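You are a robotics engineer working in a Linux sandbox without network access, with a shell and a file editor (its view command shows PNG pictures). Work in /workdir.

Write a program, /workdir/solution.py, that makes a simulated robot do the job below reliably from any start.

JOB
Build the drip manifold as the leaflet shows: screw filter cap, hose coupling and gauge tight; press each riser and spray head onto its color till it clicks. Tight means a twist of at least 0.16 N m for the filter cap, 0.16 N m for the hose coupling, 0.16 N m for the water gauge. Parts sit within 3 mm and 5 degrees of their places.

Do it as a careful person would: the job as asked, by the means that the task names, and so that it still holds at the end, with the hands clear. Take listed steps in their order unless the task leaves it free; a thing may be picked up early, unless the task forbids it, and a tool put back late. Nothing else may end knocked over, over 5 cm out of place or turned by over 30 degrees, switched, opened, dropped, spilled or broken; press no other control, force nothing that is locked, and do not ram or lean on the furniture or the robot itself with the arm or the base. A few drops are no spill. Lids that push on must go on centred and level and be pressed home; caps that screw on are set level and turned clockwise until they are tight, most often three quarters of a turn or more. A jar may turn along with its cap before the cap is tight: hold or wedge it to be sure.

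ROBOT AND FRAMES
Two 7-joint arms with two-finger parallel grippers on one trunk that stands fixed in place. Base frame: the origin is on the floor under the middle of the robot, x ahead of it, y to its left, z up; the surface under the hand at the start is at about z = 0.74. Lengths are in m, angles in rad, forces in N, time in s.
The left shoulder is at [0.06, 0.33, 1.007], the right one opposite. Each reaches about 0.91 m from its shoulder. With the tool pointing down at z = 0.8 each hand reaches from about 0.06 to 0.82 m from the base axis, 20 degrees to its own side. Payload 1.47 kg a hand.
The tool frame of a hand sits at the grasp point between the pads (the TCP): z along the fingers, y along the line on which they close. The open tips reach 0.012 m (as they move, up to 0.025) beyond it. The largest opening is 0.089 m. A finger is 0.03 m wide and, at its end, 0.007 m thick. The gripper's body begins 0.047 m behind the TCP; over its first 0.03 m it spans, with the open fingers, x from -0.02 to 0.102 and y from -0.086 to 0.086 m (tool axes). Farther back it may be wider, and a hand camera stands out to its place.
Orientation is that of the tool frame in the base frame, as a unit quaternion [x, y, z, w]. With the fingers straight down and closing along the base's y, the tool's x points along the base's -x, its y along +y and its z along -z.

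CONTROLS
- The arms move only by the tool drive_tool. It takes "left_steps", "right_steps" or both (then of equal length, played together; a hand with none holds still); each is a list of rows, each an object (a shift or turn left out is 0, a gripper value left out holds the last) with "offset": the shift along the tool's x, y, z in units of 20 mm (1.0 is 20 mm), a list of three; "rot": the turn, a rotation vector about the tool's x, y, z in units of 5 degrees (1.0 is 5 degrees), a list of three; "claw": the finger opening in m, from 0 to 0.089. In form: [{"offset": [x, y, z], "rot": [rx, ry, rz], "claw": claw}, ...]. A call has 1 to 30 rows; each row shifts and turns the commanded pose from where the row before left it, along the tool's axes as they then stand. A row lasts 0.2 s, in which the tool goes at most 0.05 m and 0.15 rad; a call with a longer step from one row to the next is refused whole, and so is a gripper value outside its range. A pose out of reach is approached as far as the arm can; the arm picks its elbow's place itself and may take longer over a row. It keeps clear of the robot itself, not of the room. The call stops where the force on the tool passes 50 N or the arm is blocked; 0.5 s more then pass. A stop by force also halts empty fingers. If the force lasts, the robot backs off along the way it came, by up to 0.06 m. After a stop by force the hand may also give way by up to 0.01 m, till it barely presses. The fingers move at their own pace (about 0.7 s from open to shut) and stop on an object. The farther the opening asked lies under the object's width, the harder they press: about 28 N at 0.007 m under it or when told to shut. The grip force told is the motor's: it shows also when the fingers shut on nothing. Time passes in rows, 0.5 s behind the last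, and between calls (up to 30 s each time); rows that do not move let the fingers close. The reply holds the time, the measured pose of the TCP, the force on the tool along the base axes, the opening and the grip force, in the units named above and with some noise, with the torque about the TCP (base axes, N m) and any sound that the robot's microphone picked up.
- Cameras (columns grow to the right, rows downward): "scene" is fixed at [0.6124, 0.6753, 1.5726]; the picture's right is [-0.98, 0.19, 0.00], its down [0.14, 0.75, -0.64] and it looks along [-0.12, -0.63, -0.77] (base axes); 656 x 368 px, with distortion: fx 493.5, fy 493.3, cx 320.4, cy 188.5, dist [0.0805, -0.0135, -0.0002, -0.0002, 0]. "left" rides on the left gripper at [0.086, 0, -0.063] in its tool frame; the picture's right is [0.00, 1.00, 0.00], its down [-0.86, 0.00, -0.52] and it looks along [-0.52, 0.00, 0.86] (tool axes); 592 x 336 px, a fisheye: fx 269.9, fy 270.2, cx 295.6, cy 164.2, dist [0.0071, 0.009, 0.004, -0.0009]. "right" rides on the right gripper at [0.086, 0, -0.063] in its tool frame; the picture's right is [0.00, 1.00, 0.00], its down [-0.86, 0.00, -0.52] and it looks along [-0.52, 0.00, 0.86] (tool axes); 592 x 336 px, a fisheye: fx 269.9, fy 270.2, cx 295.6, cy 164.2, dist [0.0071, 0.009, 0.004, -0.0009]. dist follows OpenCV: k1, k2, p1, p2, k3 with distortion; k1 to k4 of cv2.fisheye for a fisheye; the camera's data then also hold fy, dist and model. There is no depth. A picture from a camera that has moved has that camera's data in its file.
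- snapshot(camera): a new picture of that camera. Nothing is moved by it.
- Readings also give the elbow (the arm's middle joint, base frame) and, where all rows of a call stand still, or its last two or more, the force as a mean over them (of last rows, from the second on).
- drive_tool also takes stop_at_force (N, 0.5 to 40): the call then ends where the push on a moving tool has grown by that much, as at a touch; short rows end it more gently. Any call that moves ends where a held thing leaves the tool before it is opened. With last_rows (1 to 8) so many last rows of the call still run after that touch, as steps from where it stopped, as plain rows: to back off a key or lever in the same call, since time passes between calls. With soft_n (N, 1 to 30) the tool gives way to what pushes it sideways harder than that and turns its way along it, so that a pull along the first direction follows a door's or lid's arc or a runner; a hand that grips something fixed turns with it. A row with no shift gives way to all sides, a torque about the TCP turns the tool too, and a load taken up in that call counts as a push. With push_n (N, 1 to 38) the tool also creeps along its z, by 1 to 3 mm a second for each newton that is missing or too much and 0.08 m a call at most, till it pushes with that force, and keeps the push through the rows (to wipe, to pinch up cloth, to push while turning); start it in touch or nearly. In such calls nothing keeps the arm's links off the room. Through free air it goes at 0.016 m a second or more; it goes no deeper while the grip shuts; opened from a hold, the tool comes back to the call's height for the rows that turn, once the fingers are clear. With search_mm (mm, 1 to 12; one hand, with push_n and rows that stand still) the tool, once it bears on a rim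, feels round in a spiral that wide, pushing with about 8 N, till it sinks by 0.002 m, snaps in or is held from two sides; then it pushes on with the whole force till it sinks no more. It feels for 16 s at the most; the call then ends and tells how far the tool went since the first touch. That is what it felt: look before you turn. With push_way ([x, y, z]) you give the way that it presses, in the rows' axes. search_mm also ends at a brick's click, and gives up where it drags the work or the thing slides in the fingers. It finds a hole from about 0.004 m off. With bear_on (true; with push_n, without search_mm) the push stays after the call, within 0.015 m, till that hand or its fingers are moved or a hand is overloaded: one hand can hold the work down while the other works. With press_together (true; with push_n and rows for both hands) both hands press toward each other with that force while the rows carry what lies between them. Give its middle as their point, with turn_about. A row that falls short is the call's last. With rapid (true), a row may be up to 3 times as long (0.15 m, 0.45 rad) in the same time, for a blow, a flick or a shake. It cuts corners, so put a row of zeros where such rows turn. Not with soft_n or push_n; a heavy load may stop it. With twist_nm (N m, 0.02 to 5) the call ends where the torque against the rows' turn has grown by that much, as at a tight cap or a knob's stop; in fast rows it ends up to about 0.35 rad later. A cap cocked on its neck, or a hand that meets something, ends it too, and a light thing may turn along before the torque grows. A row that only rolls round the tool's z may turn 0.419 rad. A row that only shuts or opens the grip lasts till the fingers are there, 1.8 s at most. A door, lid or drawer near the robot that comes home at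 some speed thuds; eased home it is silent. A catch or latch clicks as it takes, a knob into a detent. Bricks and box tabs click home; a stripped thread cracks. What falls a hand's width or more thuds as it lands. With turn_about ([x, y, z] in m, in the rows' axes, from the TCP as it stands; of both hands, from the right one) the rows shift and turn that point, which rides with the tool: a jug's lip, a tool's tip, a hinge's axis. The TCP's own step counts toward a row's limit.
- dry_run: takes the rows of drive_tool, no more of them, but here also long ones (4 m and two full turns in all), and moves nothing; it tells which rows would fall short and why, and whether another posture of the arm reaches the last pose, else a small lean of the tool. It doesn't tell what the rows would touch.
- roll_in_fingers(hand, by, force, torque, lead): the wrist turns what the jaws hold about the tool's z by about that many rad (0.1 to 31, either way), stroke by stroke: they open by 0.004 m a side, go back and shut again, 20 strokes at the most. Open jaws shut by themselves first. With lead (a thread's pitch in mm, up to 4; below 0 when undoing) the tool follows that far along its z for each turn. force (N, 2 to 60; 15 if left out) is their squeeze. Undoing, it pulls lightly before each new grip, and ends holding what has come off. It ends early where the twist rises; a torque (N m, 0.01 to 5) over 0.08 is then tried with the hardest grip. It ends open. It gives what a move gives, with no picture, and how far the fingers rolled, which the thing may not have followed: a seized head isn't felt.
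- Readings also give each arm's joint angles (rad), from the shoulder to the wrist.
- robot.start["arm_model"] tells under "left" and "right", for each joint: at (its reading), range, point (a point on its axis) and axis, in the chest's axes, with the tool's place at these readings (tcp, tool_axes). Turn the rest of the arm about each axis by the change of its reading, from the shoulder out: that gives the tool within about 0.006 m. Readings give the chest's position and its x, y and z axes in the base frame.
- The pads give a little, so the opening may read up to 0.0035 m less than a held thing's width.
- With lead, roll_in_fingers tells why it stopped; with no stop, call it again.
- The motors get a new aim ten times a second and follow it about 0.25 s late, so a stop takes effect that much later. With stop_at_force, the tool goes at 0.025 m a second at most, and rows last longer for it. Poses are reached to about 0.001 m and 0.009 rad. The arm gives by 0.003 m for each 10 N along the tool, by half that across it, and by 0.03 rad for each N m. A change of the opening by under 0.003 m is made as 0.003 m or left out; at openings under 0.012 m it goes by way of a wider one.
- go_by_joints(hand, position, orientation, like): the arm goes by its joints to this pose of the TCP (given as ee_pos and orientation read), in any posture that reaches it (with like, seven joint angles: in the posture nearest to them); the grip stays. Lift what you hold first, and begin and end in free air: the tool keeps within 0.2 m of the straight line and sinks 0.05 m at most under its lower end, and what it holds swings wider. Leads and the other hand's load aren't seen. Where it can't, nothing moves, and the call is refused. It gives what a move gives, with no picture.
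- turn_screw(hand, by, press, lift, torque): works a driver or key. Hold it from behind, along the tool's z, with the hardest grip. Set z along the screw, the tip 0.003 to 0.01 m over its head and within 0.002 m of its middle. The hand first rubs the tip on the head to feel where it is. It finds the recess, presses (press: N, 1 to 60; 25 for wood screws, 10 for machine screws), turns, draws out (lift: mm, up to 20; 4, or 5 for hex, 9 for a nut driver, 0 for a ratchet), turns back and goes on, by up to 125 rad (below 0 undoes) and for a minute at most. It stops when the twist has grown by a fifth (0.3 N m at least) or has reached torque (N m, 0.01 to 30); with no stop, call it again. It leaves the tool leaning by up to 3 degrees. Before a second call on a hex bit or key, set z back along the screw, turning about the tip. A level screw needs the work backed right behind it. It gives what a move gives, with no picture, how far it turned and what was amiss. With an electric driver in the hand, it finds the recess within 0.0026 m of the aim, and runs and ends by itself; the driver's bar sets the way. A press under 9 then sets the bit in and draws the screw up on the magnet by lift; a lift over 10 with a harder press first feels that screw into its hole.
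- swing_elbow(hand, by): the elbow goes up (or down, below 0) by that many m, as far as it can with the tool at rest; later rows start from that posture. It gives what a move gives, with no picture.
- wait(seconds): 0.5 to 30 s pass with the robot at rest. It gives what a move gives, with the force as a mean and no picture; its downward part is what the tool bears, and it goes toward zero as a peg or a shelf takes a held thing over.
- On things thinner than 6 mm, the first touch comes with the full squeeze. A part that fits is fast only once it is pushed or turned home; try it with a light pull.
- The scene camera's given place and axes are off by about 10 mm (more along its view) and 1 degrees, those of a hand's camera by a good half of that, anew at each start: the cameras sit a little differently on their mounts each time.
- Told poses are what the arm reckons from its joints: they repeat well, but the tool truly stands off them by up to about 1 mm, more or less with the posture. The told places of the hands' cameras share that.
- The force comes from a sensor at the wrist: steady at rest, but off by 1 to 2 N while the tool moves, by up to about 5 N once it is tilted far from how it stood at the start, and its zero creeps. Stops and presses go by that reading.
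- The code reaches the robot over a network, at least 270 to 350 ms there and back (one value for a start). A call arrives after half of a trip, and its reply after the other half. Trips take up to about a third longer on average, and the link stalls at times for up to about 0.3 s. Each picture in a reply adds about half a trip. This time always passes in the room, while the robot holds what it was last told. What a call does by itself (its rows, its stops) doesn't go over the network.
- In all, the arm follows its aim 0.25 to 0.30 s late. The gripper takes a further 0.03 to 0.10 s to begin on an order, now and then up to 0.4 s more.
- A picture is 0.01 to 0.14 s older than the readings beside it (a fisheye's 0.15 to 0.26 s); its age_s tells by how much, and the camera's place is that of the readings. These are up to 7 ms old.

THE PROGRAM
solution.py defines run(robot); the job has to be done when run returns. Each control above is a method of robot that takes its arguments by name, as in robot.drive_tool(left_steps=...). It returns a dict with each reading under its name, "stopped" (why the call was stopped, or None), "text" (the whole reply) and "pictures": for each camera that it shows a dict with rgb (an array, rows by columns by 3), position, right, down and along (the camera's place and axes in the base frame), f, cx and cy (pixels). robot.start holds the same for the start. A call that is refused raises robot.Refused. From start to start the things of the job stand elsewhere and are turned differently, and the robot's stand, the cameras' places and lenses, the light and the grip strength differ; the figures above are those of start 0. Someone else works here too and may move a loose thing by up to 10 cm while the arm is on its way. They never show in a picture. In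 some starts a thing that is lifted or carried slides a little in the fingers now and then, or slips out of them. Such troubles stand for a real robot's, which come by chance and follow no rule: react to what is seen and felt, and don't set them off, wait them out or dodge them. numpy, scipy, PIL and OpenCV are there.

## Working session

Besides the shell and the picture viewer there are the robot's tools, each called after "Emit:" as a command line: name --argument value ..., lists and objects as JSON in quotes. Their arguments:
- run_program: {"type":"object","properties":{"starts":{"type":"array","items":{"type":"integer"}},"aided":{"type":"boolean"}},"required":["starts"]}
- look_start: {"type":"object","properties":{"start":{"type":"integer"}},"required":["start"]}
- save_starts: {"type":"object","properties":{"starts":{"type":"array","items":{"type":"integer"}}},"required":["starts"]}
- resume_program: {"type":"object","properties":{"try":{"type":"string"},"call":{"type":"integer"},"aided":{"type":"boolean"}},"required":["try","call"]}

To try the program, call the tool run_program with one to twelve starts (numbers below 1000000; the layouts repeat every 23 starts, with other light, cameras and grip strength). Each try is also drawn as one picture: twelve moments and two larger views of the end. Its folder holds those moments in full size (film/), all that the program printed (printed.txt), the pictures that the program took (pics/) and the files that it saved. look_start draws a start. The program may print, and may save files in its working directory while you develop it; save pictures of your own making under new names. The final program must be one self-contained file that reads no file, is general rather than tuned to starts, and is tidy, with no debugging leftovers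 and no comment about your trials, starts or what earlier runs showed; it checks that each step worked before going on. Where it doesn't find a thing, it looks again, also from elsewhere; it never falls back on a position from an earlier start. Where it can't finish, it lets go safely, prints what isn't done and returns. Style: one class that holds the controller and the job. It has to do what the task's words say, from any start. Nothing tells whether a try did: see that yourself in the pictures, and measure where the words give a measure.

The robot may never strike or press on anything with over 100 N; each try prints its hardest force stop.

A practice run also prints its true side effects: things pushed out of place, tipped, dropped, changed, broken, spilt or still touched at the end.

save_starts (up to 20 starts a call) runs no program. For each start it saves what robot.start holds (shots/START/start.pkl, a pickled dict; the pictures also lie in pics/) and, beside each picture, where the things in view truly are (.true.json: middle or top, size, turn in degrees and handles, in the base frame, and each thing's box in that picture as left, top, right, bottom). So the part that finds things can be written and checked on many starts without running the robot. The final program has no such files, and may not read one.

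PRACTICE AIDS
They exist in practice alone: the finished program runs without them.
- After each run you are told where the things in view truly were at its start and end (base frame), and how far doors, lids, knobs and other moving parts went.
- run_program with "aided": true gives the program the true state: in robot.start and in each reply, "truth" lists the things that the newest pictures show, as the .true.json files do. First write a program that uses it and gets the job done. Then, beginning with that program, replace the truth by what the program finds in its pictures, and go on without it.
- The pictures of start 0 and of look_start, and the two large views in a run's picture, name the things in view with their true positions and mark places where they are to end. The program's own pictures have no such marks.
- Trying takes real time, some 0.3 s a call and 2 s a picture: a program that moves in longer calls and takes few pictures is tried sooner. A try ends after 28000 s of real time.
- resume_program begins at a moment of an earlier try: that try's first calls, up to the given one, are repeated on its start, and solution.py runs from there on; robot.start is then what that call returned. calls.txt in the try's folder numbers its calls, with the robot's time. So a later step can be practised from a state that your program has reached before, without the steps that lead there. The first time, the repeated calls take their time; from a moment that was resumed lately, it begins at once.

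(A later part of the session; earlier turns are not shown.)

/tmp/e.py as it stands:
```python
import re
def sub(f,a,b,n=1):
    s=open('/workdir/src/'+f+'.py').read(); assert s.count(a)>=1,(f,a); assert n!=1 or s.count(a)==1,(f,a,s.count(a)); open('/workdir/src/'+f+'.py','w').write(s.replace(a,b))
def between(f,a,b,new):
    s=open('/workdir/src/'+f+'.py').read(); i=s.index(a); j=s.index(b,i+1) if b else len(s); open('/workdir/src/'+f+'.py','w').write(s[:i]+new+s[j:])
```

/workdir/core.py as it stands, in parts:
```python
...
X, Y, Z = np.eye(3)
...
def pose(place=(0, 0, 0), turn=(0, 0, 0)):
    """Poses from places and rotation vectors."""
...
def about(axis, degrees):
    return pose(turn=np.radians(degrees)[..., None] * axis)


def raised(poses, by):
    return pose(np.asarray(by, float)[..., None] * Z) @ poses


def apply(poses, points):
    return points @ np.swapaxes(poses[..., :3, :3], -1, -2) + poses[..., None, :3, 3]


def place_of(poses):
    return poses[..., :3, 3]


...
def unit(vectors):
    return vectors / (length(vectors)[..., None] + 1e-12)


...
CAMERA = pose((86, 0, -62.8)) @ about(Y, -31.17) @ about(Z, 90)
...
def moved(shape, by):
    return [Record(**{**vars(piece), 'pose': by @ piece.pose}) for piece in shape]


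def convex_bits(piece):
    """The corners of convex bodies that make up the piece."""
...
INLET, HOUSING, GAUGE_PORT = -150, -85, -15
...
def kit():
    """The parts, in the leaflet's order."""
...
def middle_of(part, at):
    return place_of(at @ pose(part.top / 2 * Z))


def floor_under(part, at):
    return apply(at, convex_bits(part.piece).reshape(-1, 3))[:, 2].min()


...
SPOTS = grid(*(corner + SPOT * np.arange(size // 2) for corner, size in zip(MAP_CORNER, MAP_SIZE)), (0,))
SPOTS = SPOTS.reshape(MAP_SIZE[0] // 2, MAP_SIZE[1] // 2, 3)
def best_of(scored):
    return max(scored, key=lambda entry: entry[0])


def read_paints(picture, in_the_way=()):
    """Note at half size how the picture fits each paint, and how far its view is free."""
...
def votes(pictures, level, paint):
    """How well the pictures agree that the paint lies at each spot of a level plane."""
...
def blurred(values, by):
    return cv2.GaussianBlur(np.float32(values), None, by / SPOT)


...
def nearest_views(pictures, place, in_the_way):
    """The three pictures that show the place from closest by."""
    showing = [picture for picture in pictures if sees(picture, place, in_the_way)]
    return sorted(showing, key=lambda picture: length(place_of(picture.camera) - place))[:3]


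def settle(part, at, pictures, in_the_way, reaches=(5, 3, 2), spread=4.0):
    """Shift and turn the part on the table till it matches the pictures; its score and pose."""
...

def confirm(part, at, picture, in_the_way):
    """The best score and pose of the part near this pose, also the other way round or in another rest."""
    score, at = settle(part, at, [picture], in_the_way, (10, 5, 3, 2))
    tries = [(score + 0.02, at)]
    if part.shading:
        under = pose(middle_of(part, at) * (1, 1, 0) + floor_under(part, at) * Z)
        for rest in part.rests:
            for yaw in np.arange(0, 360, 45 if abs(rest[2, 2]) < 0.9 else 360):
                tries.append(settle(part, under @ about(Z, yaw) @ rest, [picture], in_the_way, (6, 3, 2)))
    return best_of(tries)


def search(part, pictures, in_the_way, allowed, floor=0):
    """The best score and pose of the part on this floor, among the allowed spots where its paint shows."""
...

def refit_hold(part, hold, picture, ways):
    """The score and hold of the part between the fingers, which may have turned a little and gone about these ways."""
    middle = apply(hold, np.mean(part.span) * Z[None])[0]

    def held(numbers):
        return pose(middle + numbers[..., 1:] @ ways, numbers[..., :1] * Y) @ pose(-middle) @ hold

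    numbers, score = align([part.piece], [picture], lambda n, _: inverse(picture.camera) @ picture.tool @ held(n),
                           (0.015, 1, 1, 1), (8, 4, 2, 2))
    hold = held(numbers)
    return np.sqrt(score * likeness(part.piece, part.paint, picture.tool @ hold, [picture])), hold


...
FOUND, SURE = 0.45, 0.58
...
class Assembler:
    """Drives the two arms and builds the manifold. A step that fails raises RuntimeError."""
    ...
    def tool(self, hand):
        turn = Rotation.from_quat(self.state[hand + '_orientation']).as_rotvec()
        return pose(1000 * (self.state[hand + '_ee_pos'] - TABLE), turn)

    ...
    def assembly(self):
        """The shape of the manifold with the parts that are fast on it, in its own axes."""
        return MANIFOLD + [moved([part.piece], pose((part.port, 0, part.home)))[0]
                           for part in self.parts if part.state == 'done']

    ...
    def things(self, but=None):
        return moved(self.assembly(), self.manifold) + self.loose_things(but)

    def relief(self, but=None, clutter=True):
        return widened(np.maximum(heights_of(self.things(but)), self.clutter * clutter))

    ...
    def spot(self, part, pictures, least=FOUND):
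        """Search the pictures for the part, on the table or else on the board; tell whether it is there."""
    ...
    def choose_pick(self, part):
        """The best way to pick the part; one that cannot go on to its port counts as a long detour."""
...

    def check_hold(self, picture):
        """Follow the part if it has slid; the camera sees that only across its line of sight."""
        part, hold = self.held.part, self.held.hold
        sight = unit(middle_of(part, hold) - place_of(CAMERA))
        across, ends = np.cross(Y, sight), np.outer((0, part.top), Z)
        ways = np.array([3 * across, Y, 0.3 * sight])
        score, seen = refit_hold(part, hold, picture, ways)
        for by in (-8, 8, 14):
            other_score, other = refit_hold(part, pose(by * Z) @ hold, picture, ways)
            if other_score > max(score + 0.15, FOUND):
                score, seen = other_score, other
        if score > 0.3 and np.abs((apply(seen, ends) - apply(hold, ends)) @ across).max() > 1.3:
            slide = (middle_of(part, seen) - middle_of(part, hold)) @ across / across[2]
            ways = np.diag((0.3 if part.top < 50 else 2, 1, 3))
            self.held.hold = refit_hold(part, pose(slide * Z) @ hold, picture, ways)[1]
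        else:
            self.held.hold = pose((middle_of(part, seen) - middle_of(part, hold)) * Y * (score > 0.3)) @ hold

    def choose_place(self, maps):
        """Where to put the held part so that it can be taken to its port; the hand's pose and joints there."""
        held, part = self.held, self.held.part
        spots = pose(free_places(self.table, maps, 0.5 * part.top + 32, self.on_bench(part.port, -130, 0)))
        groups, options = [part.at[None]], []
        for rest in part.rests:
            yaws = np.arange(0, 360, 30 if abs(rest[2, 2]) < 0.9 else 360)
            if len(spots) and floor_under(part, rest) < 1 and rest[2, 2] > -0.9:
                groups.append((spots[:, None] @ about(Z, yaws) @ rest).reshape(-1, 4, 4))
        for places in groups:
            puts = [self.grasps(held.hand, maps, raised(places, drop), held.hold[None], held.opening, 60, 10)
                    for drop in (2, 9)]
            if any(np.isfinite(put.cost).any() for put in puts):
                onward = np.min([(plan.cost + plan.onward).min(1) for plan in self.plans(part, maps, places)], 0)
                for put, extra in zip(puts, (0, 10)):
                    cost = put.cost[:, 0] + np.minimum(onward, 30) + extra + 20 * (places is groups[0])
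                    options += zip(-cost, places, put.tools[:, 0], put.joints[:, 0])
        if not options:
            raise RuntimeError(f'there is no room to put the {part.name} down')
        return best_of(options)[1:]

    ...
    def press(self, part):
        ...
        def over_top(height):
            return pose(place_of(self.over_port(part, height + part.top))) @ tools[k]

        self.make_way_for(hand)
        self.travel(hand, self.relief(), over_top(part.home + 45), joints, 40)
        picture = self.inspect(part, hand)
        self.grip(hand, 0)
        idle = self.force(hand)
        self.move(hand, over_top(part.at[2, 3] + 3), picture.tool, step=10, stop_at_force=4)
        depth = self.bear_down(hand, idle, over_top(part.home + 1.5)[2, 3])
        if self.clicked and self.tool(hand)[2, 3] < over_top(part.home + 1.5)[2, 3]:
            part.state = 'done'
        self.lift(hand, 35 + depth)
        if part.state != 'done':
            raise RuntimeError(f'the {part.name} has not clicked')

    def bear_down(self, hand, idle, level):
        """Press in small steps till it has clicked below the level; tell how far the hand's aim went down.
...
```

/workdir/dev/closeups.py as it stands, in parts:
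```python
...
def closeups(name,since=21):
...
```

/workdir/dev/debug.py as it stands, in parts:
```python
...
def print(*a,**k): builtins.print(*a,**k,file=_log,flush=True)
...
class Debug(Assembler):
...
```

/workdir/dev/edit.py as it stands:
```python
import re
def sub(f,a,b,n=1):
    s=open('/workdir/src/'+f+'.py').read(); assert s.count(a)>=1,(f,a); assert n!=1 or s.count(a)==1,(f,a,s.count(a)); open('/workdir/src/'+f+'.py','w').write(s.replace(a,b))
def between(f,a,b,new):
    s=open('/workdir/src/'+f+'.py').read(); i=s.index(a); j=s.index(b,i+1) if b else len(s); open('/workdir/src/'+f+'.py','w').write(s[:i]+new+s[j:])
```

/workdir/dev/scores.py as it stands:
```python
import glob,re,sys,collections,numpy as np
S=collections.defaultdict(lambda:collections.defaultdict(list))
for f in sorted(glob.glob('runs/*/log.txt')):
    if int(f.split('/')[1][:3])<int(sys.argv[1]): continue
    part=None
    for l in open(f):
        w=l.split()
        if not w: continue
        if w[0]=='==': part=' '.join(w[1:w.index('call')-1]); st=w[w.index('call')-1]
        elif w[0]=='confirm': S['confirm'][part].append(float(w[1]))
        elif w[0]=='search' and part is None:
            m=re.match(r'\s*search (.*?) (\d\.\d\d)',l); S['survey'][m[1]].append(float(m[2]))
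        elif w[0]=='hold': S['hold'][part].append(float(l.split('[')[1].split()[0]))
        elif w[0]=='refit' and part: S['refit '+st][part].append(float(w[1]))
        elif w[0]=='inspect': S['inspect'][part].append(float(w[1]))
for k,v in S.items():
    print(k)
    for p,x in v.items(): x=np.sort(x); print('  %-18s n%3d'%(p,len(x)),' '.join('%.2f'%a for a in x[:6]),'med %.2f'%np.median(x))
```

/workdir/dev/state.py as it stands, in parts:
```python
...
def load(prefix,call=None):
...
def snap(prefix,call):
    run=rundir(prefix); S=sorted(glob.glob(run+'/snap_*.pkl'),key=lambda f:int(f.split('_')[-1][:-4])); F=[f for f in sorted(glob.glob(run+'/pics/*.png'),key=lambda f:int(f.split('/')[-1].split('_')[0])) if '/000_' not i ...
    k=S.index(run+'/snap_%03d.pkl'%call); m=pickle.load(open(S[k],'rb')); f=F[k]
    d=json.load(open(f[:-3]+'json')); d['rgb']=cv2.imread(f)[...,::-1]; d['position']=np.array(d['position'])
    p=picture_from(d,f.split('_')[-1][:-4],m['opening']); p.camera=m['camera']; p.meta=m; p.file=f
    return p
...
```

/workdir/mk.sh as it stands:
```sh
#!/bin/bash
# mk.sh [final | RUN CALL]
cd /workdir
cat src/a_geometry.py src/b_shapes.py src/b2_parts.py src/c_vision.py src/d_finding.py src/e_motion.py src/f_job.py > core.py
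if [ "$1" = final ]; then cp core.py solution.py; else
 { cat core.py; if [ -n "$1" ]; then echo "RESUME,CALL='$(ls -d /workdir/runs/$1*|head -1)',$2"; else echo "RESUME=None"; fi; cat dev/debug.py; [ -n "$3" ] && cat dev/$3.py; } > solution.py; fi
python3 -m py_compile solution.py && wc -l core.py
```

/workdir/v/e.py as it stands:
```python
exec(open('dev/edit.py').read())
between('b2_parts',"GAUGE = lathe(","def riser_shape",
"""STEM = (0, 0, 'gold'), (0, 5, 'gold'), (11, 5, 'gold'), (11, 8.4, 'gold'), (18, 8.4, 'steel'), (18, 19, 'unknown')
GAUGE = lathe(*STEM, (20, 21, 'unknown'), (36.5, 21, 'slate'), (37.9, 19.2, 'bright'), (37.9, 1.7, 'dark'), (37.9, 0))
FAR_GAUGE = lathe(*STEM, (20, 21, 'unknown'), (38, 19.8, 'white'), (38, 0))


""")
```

```bash
cd /workdir && cat >> v/e.py <<'E'
between('b2_parts',"def resting(","def kit(",
'''def resting(piece, tilt, floor=0.0):
    """The piece's pose when it lies at this tilt with its middle over the origin."""
    lying = about(Y, tilt) @ pose(-piece.middle[:3])
    return raised(lying, floor - apply(lying, convex_bits(piece).reshape(-1, 3))[:, 2].min())


def new_part(name, piece, paint, spot, tilts, floor=0.0, pitch=0.0, from_afar=None, shading=None, toppled=None,
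             **figures):
    """A part of the kit.

    It rests at one of the tilts (upright on this floor) and is found by a paint round a spot of its
    axis, perhaps another pair when toppled. It is gripped over a span of its axis where it has a
    width, no lower than lowest. It goes onto a port: its foot meets the rim, is set down to its seat,
    and ends at home.
    """
    return Record(name=name, piece=piece, from_afar=from_afar or piece, shading=shading, paint=paint, spot=spot,
                  marks=[toppled if toppled and tilt else (paint, spot) for tilt in tilts],
                  rests=np.array([resting(piece, tilt, 0 if tilt else floor) for tilt in tilts]),
                  top=piece.profile[:, 0].max(), radius=piece.profile[:, 1].max(), pitch=pitch,
                  state='lost', at=None, turned=0.0, **figures)


''')
sub('b2_parts',"""38, (0,), span=(21, 38), width=42, lowest=20,
                 port=GAUGE_PORT, rim=64, seat=60, home=54, pitch=1.5, from_afar=FAR_GAUGE),""",
"""38, (0, 51, 90, 180), span=(21, 38), width=42, lowest=4,
                 port=GAUGE_PORT, rim=64, seat=60, home=54, pitch=1.5, from_afar=FAR_GAUGE, toppled=('gold', 9)),""")
sub('b2_parts',"span=(8, 28), width=44","span=(7, 28), width=44")
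sub('b2_parts',"max(part.lowest, 1) + depth","max(part.span[0] - 1, 1) + depth")
sub('d_finding',"""    for rest in raised(part.rests, floor):
        level = apply(rest, part.spot * Z[None])[0, 2]
        patch = votes(pictures, level, part.paint)
""","""    for rest, (paint, mark) in zip(raised(part.rests, floor), part.marks):
        across, _, level = apply(rest, mark * Z[None])[0]
        rest, patch = pose(-across * X) @ rest, votes(pictures, level, paint)
""")
sub('f_job',"""            if len(spots) and floor_under(part, rest) < 1 and rest[2, 2] > -0.9:""","""            if len(spots) and floor_under(part, rest) < 1 and rest[2, 2] > -0.9:""")
E
./py v/e.py; ./mk.sh; cat > v/a.py <<'E'
exec(open('dev/state.py').read()); exec(open('dev/closeups.py').read())
A=load('025_start12',204); part=A.P['water gauge']
for c in (198,201,204,207,210,215,220):
    p=snap('025_start12',c); read_paints(p,moved(A.assembly(),A.manifold)+A.fixtures); t=time.time()
    A.spot(part,[p],0); o=A.things(part); s,at=search(part,[p],o,np.ones(SPOTS.shape[:2],bool))
    print(c,'%.2f'%s,middle_of(part,at),at[:3,2],'%.1fs'%(time.time()-t),[ '%.2f'%settle(part,pose((467.2,26.7,0))@about(Z,y)@r,[p],o)[0] for r in part.rests for y in (0,180)])
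E
./py v/a.py
```

```text
1668 core.py
198 0.48 [675.89 -69.55  18.95] [0. 0. 1.] 2.3s ['0.15', '0.15', '0.08', '0.28', '0.34', '0.19', '0.68', '0.68']
201 0.59 [467.15  26.68  18.95] [0. 0. 1.] 0.8s ['0.58', '0.58', '0.42', '0.13', '0.07', '0.01', '0.61', '0.61']
204 0.65 [467.    27.58  18.95] [ 0. -0. -1.] 1.6s ['0.13', '0.13', '0.34', '0.08', '0.23', '0.35', '0.66', '0.66']
207 0.86 [467.87  27.6   18.95] [ 0. -0. -1.] 1.0s ['0.48', '0.48', '0.50', '0.28', '0.19', '0.30', '0.85', '0.85']
210 0.55 [469.27  24.55  18.95] [0. 0. 1.] 1.9s ['0.50', '0.50', '0.35', '0.18', '0.27', '0.17', '0.80', '0.80']
215 0.83 [467.47  27.59  18.95] [ 0. -0. -1.] 1.5s ['0.50', '0.50', '0.30', '0.21', '0.26', '0.31', '0.83', '0.83']
220 0.52 [693.9  164.74  18.95] [0. 0. 1.] 1.4s ['0.48', '0.48', '0.19', '0.29', '0.14', '0.30', '0.85', '0.85']
```

```bash
cd /workdir && cat > v/e.py <<'E'
exec(open('dev/edit.py').read())
sub('b2_parts',"""    return Record(name=name, piece=piece, from_afar=from_afar or piece, shading=shading, paint=paint, spot=spot,
                  marks=[toppled if toppled and tilt else (paint, spot) for tilt in tilts],
""","""    top, radius = piece.profile.max(0)
    return Record(name=name, piece=piece, from_afar=from_afar or piece, shading=shading, paint=paint, spot=spot,
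                  marks=[toppled if toppled and tilt else (paint, spot, radius) for tilt in tilts],
""")
sub('b2_parts',"""top=piece.profile[:, 0].max(), radius=piece.profile[:, 1].max(), pitch=pitch,
                  state=""","""top=top, radius=radius, pitch=pitch, state=""")
sub('b2_parts',"perhaps another pair when toppled. It is gripped over a span of its axis where it has a\n    width,","or by another paint, spot and radius when toppled. It is gripped over a span of its axis where\n    it has a width,")
sub('b2_parts',"toppled=('gold', 9)","toppled=('gold', 10, 8)")
between('d_finding',"def confirm(","def refit_hold(",
'''def spins_of(rest):
    """The rest turned all ways round that look different."""
    return about(Z, np.arange(0, 360, 45 if abs(rest[2, 2]) < 0.9 else 360)) @ rest


def best_rest(part, score, at, pictures, in_the_way):
    """The given score and pose, unless the part matches better another way round in the same place."""
    tries = [(score + 0.02, at)]
    if len(part.rests) > 2:
        under = pose(middle_of(part, at) * (1, 1, 0) + floor_under(part, at) * Z)
        tries += [settle(part, other, pictures, in_the_way, (6, 3, 2))
                  for rest in part.rests for other in under @ spins_of(rest)]
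    return best_of(tries)


def confirm(part, at, picture, in_the_way):
    """The best score and pose of the part near this pose."""
    return best_rest(part, *settle(part, at, [picture], in_the_way, (10, 5, 3, 2)), [picture], in_the_way)


def search(part, pictures, in_the_way, allowed, floor=0):
    """The best score and pose of the part on this floor, among the allowed spots where its paint shows."""
    found = [(0.0, None, [])]
    for rest, (paint, mark, radius) in zip(raised(part.rests, floor), part.marks):
        across, _, level = apply(rest, mark * Z[None])[0]
        patch = votes(pictures, level, paint)
        peaks = (blurred(patch, 0.5 * radius) - 0.8 * blurred(patch, 1.5 * radius)) * allowed
        tops = np.flatnonzero((peaks == cv2.dilate(peaks, np.ones((7, 7)))) & (peaks > max(0.08, 0.4 * peaks.max())))
        for top in sorted(tops, key=lambda k: -peaks.flat[k])[:5]:
            spot = SPOTS.reshape(-1, 3)[top]
            near = nearest_views(pictures, spot + level * Z, in_the_way)
            tries = [settle(part, at, near[:1], in_the_way, (5, 3))
                     for at in pose(spot) @ spins_of(pose(-across * X) @ rest)]
            for score, at in sorted(tries, key=lambda entry: -entry[0])[:3]:
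                if score > 0.2:
                    found.append((*settle(part, at, near, in_the_way, (3, 2, 2)), near))
    score, at, near = best_of(found)
    return best_rest(part, score, at, near, in_the_way) if near else (score, at)


''')
E
./py v/e.py; ./mk.sh; ./py v/a.py
```

```text
1677 core.py
198 0.69 [467.58  27.06  18.95] [ 0. -0. -1.] 2.1s ['0.15', '0.15', '0.08', '0.28', '0.34', '0.19', '0.68', '0.68']
201 0.61 [467.15  26.68  18.95] [0. 0. 1.] 1.1s ['0.58', '0.58', '0.42', '0.13', '0.07', '0.01', '0.61', '0.61']
204 0.67 [467.    27.58  18.95] [ 0. -0. -1.] 1.9s ['0.13', '0.13', '0.34', '0.08', '0.23', '0.35', '0.66', '0.66']
207 0.88 [467.87  27.6   18.95] [ 0. -0. -1.] 1.4s ['0.48', '0.48', '0.50', '0.28', '0.19', '0.30', '0.85', '0.85']
210 0.83 [467.97  26.61  18.95] [ 0. -0. -1.] 1.5s ['0.50', '0.50', '0.35', '0.18', '0.27', '0.17', '0.80', '0.80']
215 0.85 [467.47  27.59  18.95] [ 0. -0. -1.] 2.0s ['0.50', '0.50', '0.30', '0.21', '0.26', '0.31', '0.83', '0.83']
220 0.87 [467.38  27.62  18.95] [ 0. -0. -1.] 1.7s ['0.48', '0.48', '0.19', '0.29', '0.14', '0.30', '0.85', '0.85']
```

```bash
cd /workdir && cat > v/e.py <<'E'
exec(open('dev/edit.py').read())
between('d_finding',"    tries = [(score + 0.02, at)]","def confirm(",
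'''    if len(part.rests) > 2:
        under = pose(middle_of(part, at) * (1, 1, 0) + floor_under(part, at) * Z)
        other = best_of(settle(part, turned, pictures, in_the_way, (6, 3, 2))
                        for rest in part.rests for turned in under @ spins_of(rest))
        if other[0] > score + 0.02:
            return other
    return score, at


''')
between('f_job',"        groups, options = [part.at[None]], []","        for places in groups:",
'''        rests = [rest for rest in part.rests if floor_under(part, rest) < 1 and rest[2, 2] > -0.9]
        if part.at[2, 2] < -0.9:
            rests.append(resting(part.piece, 108))
        groups, options = [part.at[None]], []
        if len(spots):
            groups += [(spots[:, None] @ spins_of(rest, 30)).reshape(-1, 4, 4) for rest in rests]
''')
sub('d_finding',"def spins_of(rest):","def spins_of(rest, step=45):")
sub('d_finding',"np.arange(0, 360, 45 if abs(rest[2, 2]) < 0.9 else 360)) @ rest","np.arange(0, 360, step if abs(rest[2, 2]) < 0.9 else 360)) @ rest")
E
./py v/e.py; ./mk.sh; cat > v/a.py <<'E'
exec(open('dev/state.py').read())
A=load('025_start12',204); part=A.P['water gauge']
for xy in ((467.5,27.5),(500,250),(560,300),(620,380),(700,330),(480,-120),(420,-100),(780,-330),(450,380)):
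    part.at=pose((*xy,0))@part.rests[3]; part.state='loose'; A.held=None; t=time.time()
    try:
        w=A.choose_pick(part); print(xy,w.hand,w.width,'axis.z %.2f'%w.hold[2,2],'camera',w.tool[2,0].round(2),'z',w.tool[:3,2],end=' ')
        A.held=w; part.state='held'; pl,tool,j=A.choose_place(A.relief()); print('->',middle_of(part,pl),'tilt %.0f'%np.degrees(np.arccos(pl[2,2])),'drop %.0f'%((tool@w.hold)[2,3]-pl[2,3]),'z',tool[:3,2],'%.1fs'%(time.time()-t))
    except RuntimeError as e: print(xy,e)
E
./py v/a.py
```

```text
1679 core.py
(467.5, 27.5) right 42 axis.z 0.71 camera 0.71 z [-0.54  0.45 -0.71] -> [444.  116.   25.4] tilt 108 drop 2 z [ 0.12 -0.46 -0.88] 4.8s
(500, 250) left 42 axis.z 0.71 camera 0.71 z [-0.12 -0.7  -0.71] -> [444.  116.   25.4] tilt 108 drop 2 z [ 0.02  0.53 -0.85] 4.8s
(560, 300) left 42 axis.z 0.71 camera 0.71 z [ 0.   -0.71 -0.71] -> [444.  116.   25.4] tilt 108 drop 2 z [ 0.02  0.53 -0.85] 4.8s
(620, 380) left 42 axis.z 0.71 camera 0.71 z [ 0.24 -0.66 -0.71] -> [444.  116.   25.4] tilt 108 drop 2 z [ 0.02  0.53 -0.85] 4.8s
(700, 330) left 42 axis.z 0.71 camera 0.71 z [ 0.12 -0.7  -0.71] -> [444.  116.   25.4] tilt 108 drop 2 z [ 0.02  0.53 -0.85] 4.0s
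(480, -120) left 42 axis.z 0.71 camera 0.71 z [-0.45 -0.54 -0.71] -> [444.  116.   25.4] tilt 108 drop 2 z [ 0.02  0.53 -0.85] 4.1s
(420, -100) left 42 axis.z 0.71 camera 0.71 z [-0.54 -0.45 -0.71] -> [444.  116.   25.4] tilt 108 drop 2 z [ 0.02  0.53 -0.85] 5.1s
(780, -330) right 42 axis.z 0.71 camera 0.71 z [ 0.35  0.61 -0.71] -> [444.  116.   25.4] tilt 108 drop 2 z [ 0.12 -0.46 -0.88] 5.2s
(450, 380) left 42 axis.z 0.71 camera 0.71 z [ 0.24 -0.66 -0.71] -> [444.  116.   25.4] tilt 108 drop 2 z [ 0.02  0.53 -0.85] 4.7s
```

```bash
cd /workdir && cat > v/e.py <<'E'
exec(open('dev/edit.py').read())
between('f_job',"    def check_hold(","    def choose_place(",
'''    def check_hold(self, picture):
        """Follow the part if it has slid.

        The camera sees that only across its line of sight; the rest follows from what has been downward.
        """
        part, hold = self.held.part, self.held.hold
        sight = unit(middle_of(part, hold) - place_of(CAMERA))
        across, ends = np.cross(Y, sight), np.outer((0, part.top), Z)
        ways = np.array([3 * across, Y, 0.3 * sight])
        score, seen = refit_hold(part, hold, picture, ways)
        for by in (-8, 8, 14):
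            other_score, other = refit_hold(part, pose(by * Z) @ hold, picture, ways)
            if other_score > max(score + 0.15, FOUND):
                score, seen = other_score, other
        shift = (middle_of(part, seen) - middle_of(part, hold)) * (score > 0.3)
        if score > 0.3 and np.abs((apply(seen, ends) - apply(hold, ends)) @ across).max() > 1.3:
            downs = [way for way in (Z, -picture.tool[2, :3]) if (shift @ across) * (way @ across) > 0.4]
            way = np.sum(downs or [Z], 0)
            slid = pose(way * (shift @ across) / (way @ across)) @ hold
            self.held.hold = refit_hold(part, slid, picture, np.diag((0.3 if part.top < 50 else 2, 1, 3)))[1]
        else:
            self.held.hold = pose(shift * Y) @ hold

''')
sub('f_job',"""        depth = self.bear_down(hand, idle, over_top(part.home + 1.5)[2, 3])
        if self.clicked and self.tool(hand)[2, 3] < over_top(part.home + 1.5)[2, 3]:
""","""        level = over_top(part.home + 3)[2, 3]
        depth = self.bear_down(hand, idle, level)
        if self.clicked and self.tool(hand)[2, 3] < level:
""")
E
./py v/e.py; grep -A14 "red riser set" runs/025_start8/log.txt | sed -E 's/ T \[[^]]*\]//' | cut -c1-150; grep -c snap runs/025_start8/log.txt;  grep -B1 "heard" runs/025_start8/log.txt | sed -E 's/ T \[[^]]*\]//; s/ +/ /g' | cut -c1-130 | grep -v "^--" | head -20
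```

```text
== red riser set call 276 t 534.1 cpu 17
278 l 16  t 538.9 [620.6  23.  185.2] F [-0.4 -0.2  0.4] w 23.7 q [ 0.61  0.63 -0.16  1.29  0.1   1.23  1.23] 
279 l 1  t 540.1 [620.5  22.7 184.4] F [-0.5 -0.2  0. ] w 39.6 q 1.23 
280 snapshot left TRUE man [620.  63.] -88.0 TRUE part [621.  23.  84.] -134.0 0
      refit 0.62 [-0.14  0.19  0.01  0.1 ] at [619.29  62.81] -88.07
281 l 1  t 542.1 [620.5  22.7 184.4] F [-0.5 -0.3  0. ] w 0.0 q 1.23 
282 l 6 {'stop_at_force': 4} t 544.7 [620.8  22.9 144.5] F [-0.1  0.1  0.2] w 0.0 q 1.234 
283 l 2  t 546.0 [621.1  22.9 141.7] F [-0.3 -0.1  0.5] w 0.0 q 1.234 
284 l 2  t 547.2 [621.4  22.6 141.7] F [-0.5  0.1  3.8] w 0.0 q 1.234 
285 l 2  t 548.5 [621.4  22.5 141.6] F [-0.4  0.1  7.4] w 0.0 q 1.234 
286 l 2  t 549.8 [620.9  22.6 141.4] F [-0.4  0.2 10.8] w 0.0 q 1.234 
287 l 2  t 551.0 [621.   23.1 141.3] F [-0.5  0.4 13.9] w 0.0 q 1.234 
288 l 2  t 552.3 [620.8  22.6 140.3] F [-0.9 -0.1 15.5] w 0.0 q 1.234 ['heard: snap']
289 l 4  t 553.9 [618.3  24.5 179.4] F [-0.3 -0.2  0.3] w 0.0 q 1.239 
== yellow riser loose call 289 t 553.9 cpu 17
97
287 l 2 t 551.0 [621. 23.1 141.3] F [-0.5 0.4 13.9] w 0.0 q 1.234 
288 l 2 t 552.3 [620.8 22.6 140.3] F [-0.9 -0.1 15.5] w 0.0 q 1.234 ['heard: snap']
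324 r 2 t 606.6 [622.3 -14.6 155.6] F [ 0. -0.3 25.4] w 0.0 q -0.625 
325 r 2 t 607.9 [621.6 -14.4 154.7] F [-1.8 -0.9 27.8] w 0.0 q -0.625 ['heard: snap']
358 r 2 t 652.9 [623.9 -51.7 171. ] F [-0.8 0. 20.9] w 0.0 q -0.668 
359 r 2 t 654.2 [622.9 -51.7 169.9] F [-0.1 0.2 23.6] w 0.0 q -0.667 ['heard: snap']
392 r 2 t 697.8 [624.9 -88.2 185.8] F [-0.7 0.4 21.8] w 0.0 q -0.702 
393 r 2 t 699.1 [624.4 -88.3 184.8] F [-1.5 -0.1 24.8] w 0.0 q -0.702 ['heard: snap']
426 r 2 t 754.1 [620.7 22.3 156.3] F [-1.1 -1.5 16.2] w 0.0 q 1.628 
427 r 2 t 755.4 [620.2 22.3 152.5] F [-0.1 -0.6 14.8] w 0.0 q 1.628 ['heard: snap']
461 l 2 t 815.8 [621.9 -14.4 171.6] F [ 0.6 1. 13.6] w 0.0 q -0.979 
462 l 2 t 817.0 [621.9 -14.1 167.9] F [ 2.4 -1. 12.2] w 0.0 q -0.977 ['heard: snap']
493 l 2 t 865.8 [623. -51.3 185. ] F [-1.9 0. 11.6] w 0.0 q -1.913 
494 l 2 t 867.1 [623.2 -51.3 182.7] F [-1.3 0. 12.4] w 0.0 q -1.911 ['heard: snap']
530 r 2 t 926.4 [624.7 -89.2 200.9] F [-1.3 -0.1 19.3] w 0.0 q 1.904 
531 r 2 t 927.6 [624.7 -88.7 197.4] F [-0.5 -0.5 18.9] w 0.0 q 1.906 ['heard: snap']
```

```bash
cd /workdir && cat > dev/stop_gauge.py <<'E'
_fit=Assembler.fit
def fit(s,part): return _fit(s,part) and part.name!='water gauge'
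Debug.fit=fit
E
./mk.sh 025_start12 198 stop_gauge
```

```text
1685 core.py
```

Emit:
resume_program --try "025_start12" --call 198 --aided true

```text
start 12: the program ran to its end; ended at 557 s after 91 calls; force stops 0; side effects: none; picture: runs/026_start12/film.png
truly, at the start (base frame, m): drip manifold middle [0.629, 0.031, 0.78], turned -90.0 degrees; filter screen middle [0.451, 0.311, 0.763], turned -107.0 degrees; filter cap middle [0.637, 0.377, 0.754], turned 19.0 degrees; hose coupling middle [0.538, 0.316, 0.753], turned -126.0 degrees; water gauge middle [0.414, 0.058, 0.759], turned 38.0 degrees; red riser middle [0.616, -0.256, 0.748], turned -108.0 degrees; red spray head middle [0.469, -0.277, 0.748], turned 9.0 degrees; yellow riser middle [0.651, -0.197, 0.787], turned -90.0 degrees; yellow spray head middle [0.523, 0.022, 0.748], turned -66.0 degrees; green riser middle [0.489, -0.197, 0.795], turned -90.0 degrees; green spray head middle [0.46, -0.053, 0.748], turned 56.0 degrees; blue riser middle [0.597, -0.197, 0.802], turned -90.0 degrees; blue spray head middle [0.52, 0.102, 0.748], turned 48.0 degrees; riser block middle [0.57, -0.197, 0.749], turned -90.0 degrees; gauge block middle [0.505, 0.17, 0.748], turned -90.0 degrees; thumb nut middle [0.49, 0.513, 0.747], turned -90.0 degrees
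truly, at the end (base frame, m): drip manifold middle [0.623, 0.04, 0.78], turned -94.0 degrees; filter cap middle [0.629, 0.125, 0.824], turned -12.0 degrees; hose coupling middle [0.634, 0.19, 0.822], turned 96.0 degrees; water gauge middle [0.624, 0.055, 0.813], turned 42.0 degrees; red riser middle [0.616, -0.256, 0.748], turned -108.0 degrees; red spray head middle [0.469, -0.277, 0.748], turned 9.0 degrees; yellow riser middle [0.651, -0.197, 0.787], turned -90.0 degrees; yellow spray head middle [0.523, 0.022, 0.748], turned -66.0 degrees; green riser middle [0.489, -0.197, 0.795], turned -90.0 degrees; green spray head middle [0.46, -0.053, 0.748], turned 56.0 degrees; blue riser middle [0.597, -0.197, 0.802], turned -90.0 degrees; blue spray head middle [0.52, 0.102, 0.748], turned 48.0 degrees; thumb nut middle [0.49, 0.513, 0.747], turned -90.0 degrees; end cap middle [0.47, 0.6, 0.747], turned -90.0 degrees; thumb nut middle [0.56, 0.533, 0.747], turned -90.0 degrees; chain sprocket middle [0.548, 0.615, 0.749], turned -90.0 degrees
Not done: red riser, yellow riser, green riser, blue riser, red spray head, yellow spray head, green spray head, blue spray head.
END t 557.1 cpu 9 rss 122
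```

```bash
cd /workdir && W=170 ./lg 026 198 245; ./lg 026 | tail -22 | cut -c1-120; grep -A45 "gauge set" runs/026*/log.txt | grep -o "T \[[^]]*\]" | awk '{printf "%s ", $NF}'
```

```text
== water gauge lost call 198 t 373.8 cpu 1
200 l 11 t 377.4 [411.3 63. 230.4] F [-0.2 0.1 -0.1] w 53.3 q [0.96 -0.22 -0.33 2.3 0. 0.89 -0.41] 
201 TRUE man [623. 39.] -92.0 TRUE part [467. 27. 19.] 83.0 180
 search water gauge 0.61 (array([467.3 , 26.42, 18.95]), array([0., 0., 1.]))
== water gauge loose call 201 t 377.4 cpu 1
 pick left width 42 11 slant 0 direct True clutter True z [0. -0. -1.] [0.64 0.28 0. 2.06 -0. 0.8 -0.05]
203 l 5 t 380.9 [467.4 26.2 104.4] F [-0.1 0.3 -0.2] w 53.3
204 TRUE man [623. 39.] -92.0 TRUE part [467. 27. 19.] 83.0 180
 confirm 0.66 [467.65 27.07 18.95] moved [0.35 0.65 0.] axis [0. -0. -1.] -1.0
205 l 2 t 382.8 [467.6 26.7 105.] F [0. 0.2 -0.1] w 53.3
== water gauge loose call 205 t 382.8 cpu 2
 pick right width 42 7 slant -135 direct False clutter True z [-0.53 0.47 -0.71] [0.38 0.64 0.06 1.64 0.7 1.3 -2.33]
207 l 17 t 390.3 [292.1 479.4 329.7] F [0.2 0.2 0.] w 53.3 q [0.37 -0.9 -0.57 2.31 -0.44 1.64 -1.62] 
208 r 1 t 391.8 [290.2 -479. 329.6] F [0.5 0.3 -0.3] w 49.0
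210 r 18 t 396.6 [474. 21.4 91.9] F [0.2 0. -0.5] w 49.0 q [0.82 0.71 -0.52 1.61 1. 1.5 -2.47] 
211 TRUE man [623. 39.] -92.0 TRUE part [467. 27. 19.] 83.0 180
 confirm 0.69 [466.88 27.07 18.95] moved [-0.77 -0. 0.] axis [0. -0. -1.] 1.0
212 r 6 {'saf': 5} t 399.9 [473.2 19.7 52.5] F [0.7 0.4 -0.5] w 49.0
213 TRUE man [623. 39.] -92.0 TRUE part [467. 27. 19.] 83.0 180
 confirm 0.55 [465.35 27.02 18.95] moved [-1.54 -0.05 0.] axis [0. -0. -1.] 1.0
214 r 4 {'saf': 5} t 402.5 [471.2 21.1 28.6] F [0.7 0.3 -0.6] w 49.0
215 r 1 t 404.2 [471.2 21.2 28.9] F [0.7 0.3 -0.6] w 42.1
216 TRUE man [623. 39.] -92.0 TRUE part [466. 26. 19.] 83.0 180
217 r 4 t 406.3 [470.9 21.3 83.5] F [0.8 0.4 -1.4] w 42.1
== water gauge held call 217 t 406.3 cpu 5
 place [444. 116. 25.4] [0.48 -0.82 -0.31] z [0.12 -0.46 -0.88]
219 r 15 t 411.9 [442.4 121.9 98.5] F [0.8 0.6 -0.5] w 42.1 q [1.48 1. -0.81 1.2 0.26 1.45 -1.4] 
220 r 3 t 413.4 [440.7 123.3 47.4] F [0.5 0.6 -0.8] w 42.1
221 r 8 {'saf': 3} t 415.5 [441.6 123. 34.8] F [0.4 0.4 0.2] w 42.1 q -1.365 ["stopped in row 7 (right hand): the force on the tool changed by as much as was asked; the c
222 r 1 t 416.7 [441.4 122.1 35.3] F [0.6 0.7 -0.1] w 49.0
223 r 4 t 418.4 [441.5 122.4 95.3] F [0.6 0.5 0.] w 49.0
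== water gauge loose call 223 t 418.4 cpu 7
 pick right width 42 11 slant -55 direct True clutter True z [-0.4 0.69 -0.6] [0.73 0.61 -0.24 1.79 1.21 1.2 -2.31]
225 r 17 t 423.2 [453.5 99.6 94.9] F [0.8 0.1 -0.9] w 49.0 q [0.87 0.64 -0.41 1.78 1.28 1.27 -2.33] 
226 r 1 t 424.5 [453.4 99.6 94.9] F [0.7 -0.1 -0.8] w 52.9
227 TRUE man [623. 39.] -92.0 TRUE part [440. 122. 21.] 29.0 90
 confirm 0.52 [437.9 120.81 21.] moved [-6.1 4.81 -4.4] axis [0.38 -0.92 0.] 0.943
228 r 2 t 426.3 [453.4 99.6 94.9] F [0.8 0. -0.8] w 52.9
== water gauge loose call 228 t 426.3 cpu 7
 pick right width 42 11 slant -40 direct True clutter True z [-0.29 0.71 -0.64] [0.95 0.55 -0.42 1.91 1.35 1.11 -2.28]
229 r 3 t 428.0 [445.5 102.3 94.5] F [0.8 -0.1 -0.8] w 52.9
230 TRUE man [623. 39.] -92.0 TRUE part [440. 122. 21.] 29.0 90
 confirm 0.62 [438.55 121.69 21.] moved [0.66 0.87 0.] axis [0.47 -0.88 0.] 0.996
231 r 6 {'saf': 5} t 431.3 [449. 104.2 52.4] F [0.8 0.2 -0.5] w 52.9
232 TRUE man [623. 39.] -92.0 TRUE part [440. 122. 21.] 29.0 90
 confirm 0.59 [438.55 121.68 21.] moved [0. -0.01 0.] axis [0.46 -0.89 0.] 1.0
233 r 4 {'saf': 5} t 433.9 [447.9 104. 29.2] F [0.8 0.2 -0.8] w 52.9
234 r 1 t 435.6 [448. 103.8 29.3] F [0.7 -0.3 -0.8] w 42.1
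235 TRUE man [623. 39.] -92.0 TRUE part [438. 122. 21.] 27.0 90
236 r 4 t 437.7 [448. 104.5 84.2] F [1. 0.3 -1.5] w 42.1
== water gauge held call 236 t 437.7 cpu 8
238 r 21 t 443.1 [614.9 53.8 128.8] F [0.7 0.2 -1.1] w 41.8 q [1.38 0.72 -0.8 1.84 -0.07 0.26 -2.2] 
239 TRUE man [623. 39.] -92.0 TRUE part [623. 54. 108.] 39.0 2
 hold [0.24 0.12 0.21 0.11] [0. 0. 0.] 0.0 true-old [-0.51 -0.16 0.87] tilt 0 2
 refit 0.51 [-0.6 -0.95 -0.02 -0.19] at [621.6 40.02] -91.94
240 r 4 {'saf': 4} t 445.5 [614.2 54.5 108.2] F [0.8 0.2 -1.3] w 41.8
241 TRUE man [623. 39.] -92.0 TRUE part [622. 54. 88.] 39.0 1
 hold [0.26 0.14 0.22 0.11] [0. 0. 0.] 0.0 true-old [-0.44 -0.58 0.52] tilt 0 1
 refit 0.46 [0.33 -0.23 -0. 0.02] at [621.36 39.7] -91.92
242 r 2 {'saf': 4} t 447.3 [615.3 54.4 107.3] F [0.8 0.4 -1.1] w 41.8
243 r 6 {'push_n': 3.9} t 449.3 [615.2 54.6 99.5] F [-2. -1.2 4.3] w 41.8
 foot [0.01 1.35 -3.65] tilt 0.2
244 r 1 t 450.9 [615.2 54.6 99.4] F [0.9 0.2 -0.3] w 52.6
245 r 4 t 452.6 [614.8 54.3 141.6] F [0.6 0.5 -0.4] w 52.6
269 l 1 t 513.3 [624.7 56. 100.2] F [0. 0.6 -0.1] w 50.8
270 l 18 t 517.9 [624.1 55.9 100.1] F [0.3 0.3 0.] w 50.8 q [0.64 0.68 -0.25 1.48 0.18 1.01 2.75] 
271 l 2 t 519.2 [623.8 55.1 100.3] F [0.2 0.6 -0.1] w 50.8
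272 l 1 t 521.0 [624.1 55.4 100.4] F [0.2 0.7 0.2] w 41.8
273 l 2 t 522.2 [624.1 55.4 100.4] F [-0.3 1. 2.3] w 41.8
274 l 18 {'twist_nm': 0.08} t 529.0 [624.1 55.5 99.] F [-0.1 0.7 0.2] w 41.8 q [-0.05 0.79 0.7 1.46 -0.55 1.09 -2.07] 
275 l 1 t 530.3 [624.1 55.4 99.] F [0. 0.5 0.1] w 51.1
276 l 18 t 534.7 [623.6 55.3 99.1] F [0.5 0.5 0.1] w 51.1 q [0.65 0.68 -0.26 1.48 0.18 1.01 2.77] 
277 l 2 t 535.9 [623.7 54.7 99.5] F [0.3 0.7 -0.1] w 51.1
278 l 1 t 537.7 [624.2 55.2 99.9] F [0.5 2.9 0.2] w 41.8
279 l 2 t 539.0 [624.2 55.2 99.9] F [0. 3.3 1.7] w 41.8
280 l 18 {'twist_nm': 0.08} t 544.1 [624.1 55.4 99.] F [0.9 2.5 -0.2] w 41.8 q [0.11 0.72 0.47 1.47 -0.35 1.04 -0.8] ['s
281 l 1 t 545.1 [624.1 55.4 99.] F [0.8 1.3 0.] w 41.8
282 l 1 t 546.1 [624.1 55.4 99.] F [0.5 0.1 -0.3] w 41.8
283 l 1 t 547.1 [624.1 55.4 99.] F [0.1 0.3 0.2] w 41.8
284 l 1 t 548.2 [624.1 55.4 99.] F [0.4 0.4 -0.2] w 41.8
285 l 1 t 549.2 [624.1 55.4 98.9] F [0.3 0.4 -0.2] w 41.8
286 l 1 t 550.4 [624.1 55.4 98.9] F [0.3 0.3 -0.1] w 50.8
287 l 4 t 552.0 [624.2 55.4 144.4] F [0.2 0.6 -0.2] w 50.8
289 l 19 t 557.1 [290.7 478.3 330.6] F [0.6 0.2 0.] w 50.8 q [-0.52 -0.7 -0.03 2.34 -0.02 1.5 -2.12] 
Not done: red riser, yellow riser, green riser, blue riser, red spray head, yellow spray head, green spray head, blue sp
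END t 557.1 cpu 9 rss 122
-0.01] 0.02] ] ] ] 0.02] 0.02] 0.03] ] ] ] 0.02] 0.02] 0.05] ] ] ] 0.02] 0.02] 0.01] ] -0.01] -0.01] -0.01] ] -0.01] ] ] ] ] ] -0.11] 0.14] 0.19] 0.22] 0.22] 0.27] ] ] ] 
```

```bash
cd /workdir; ./mk.sh
```

```text
1685 core.py
```

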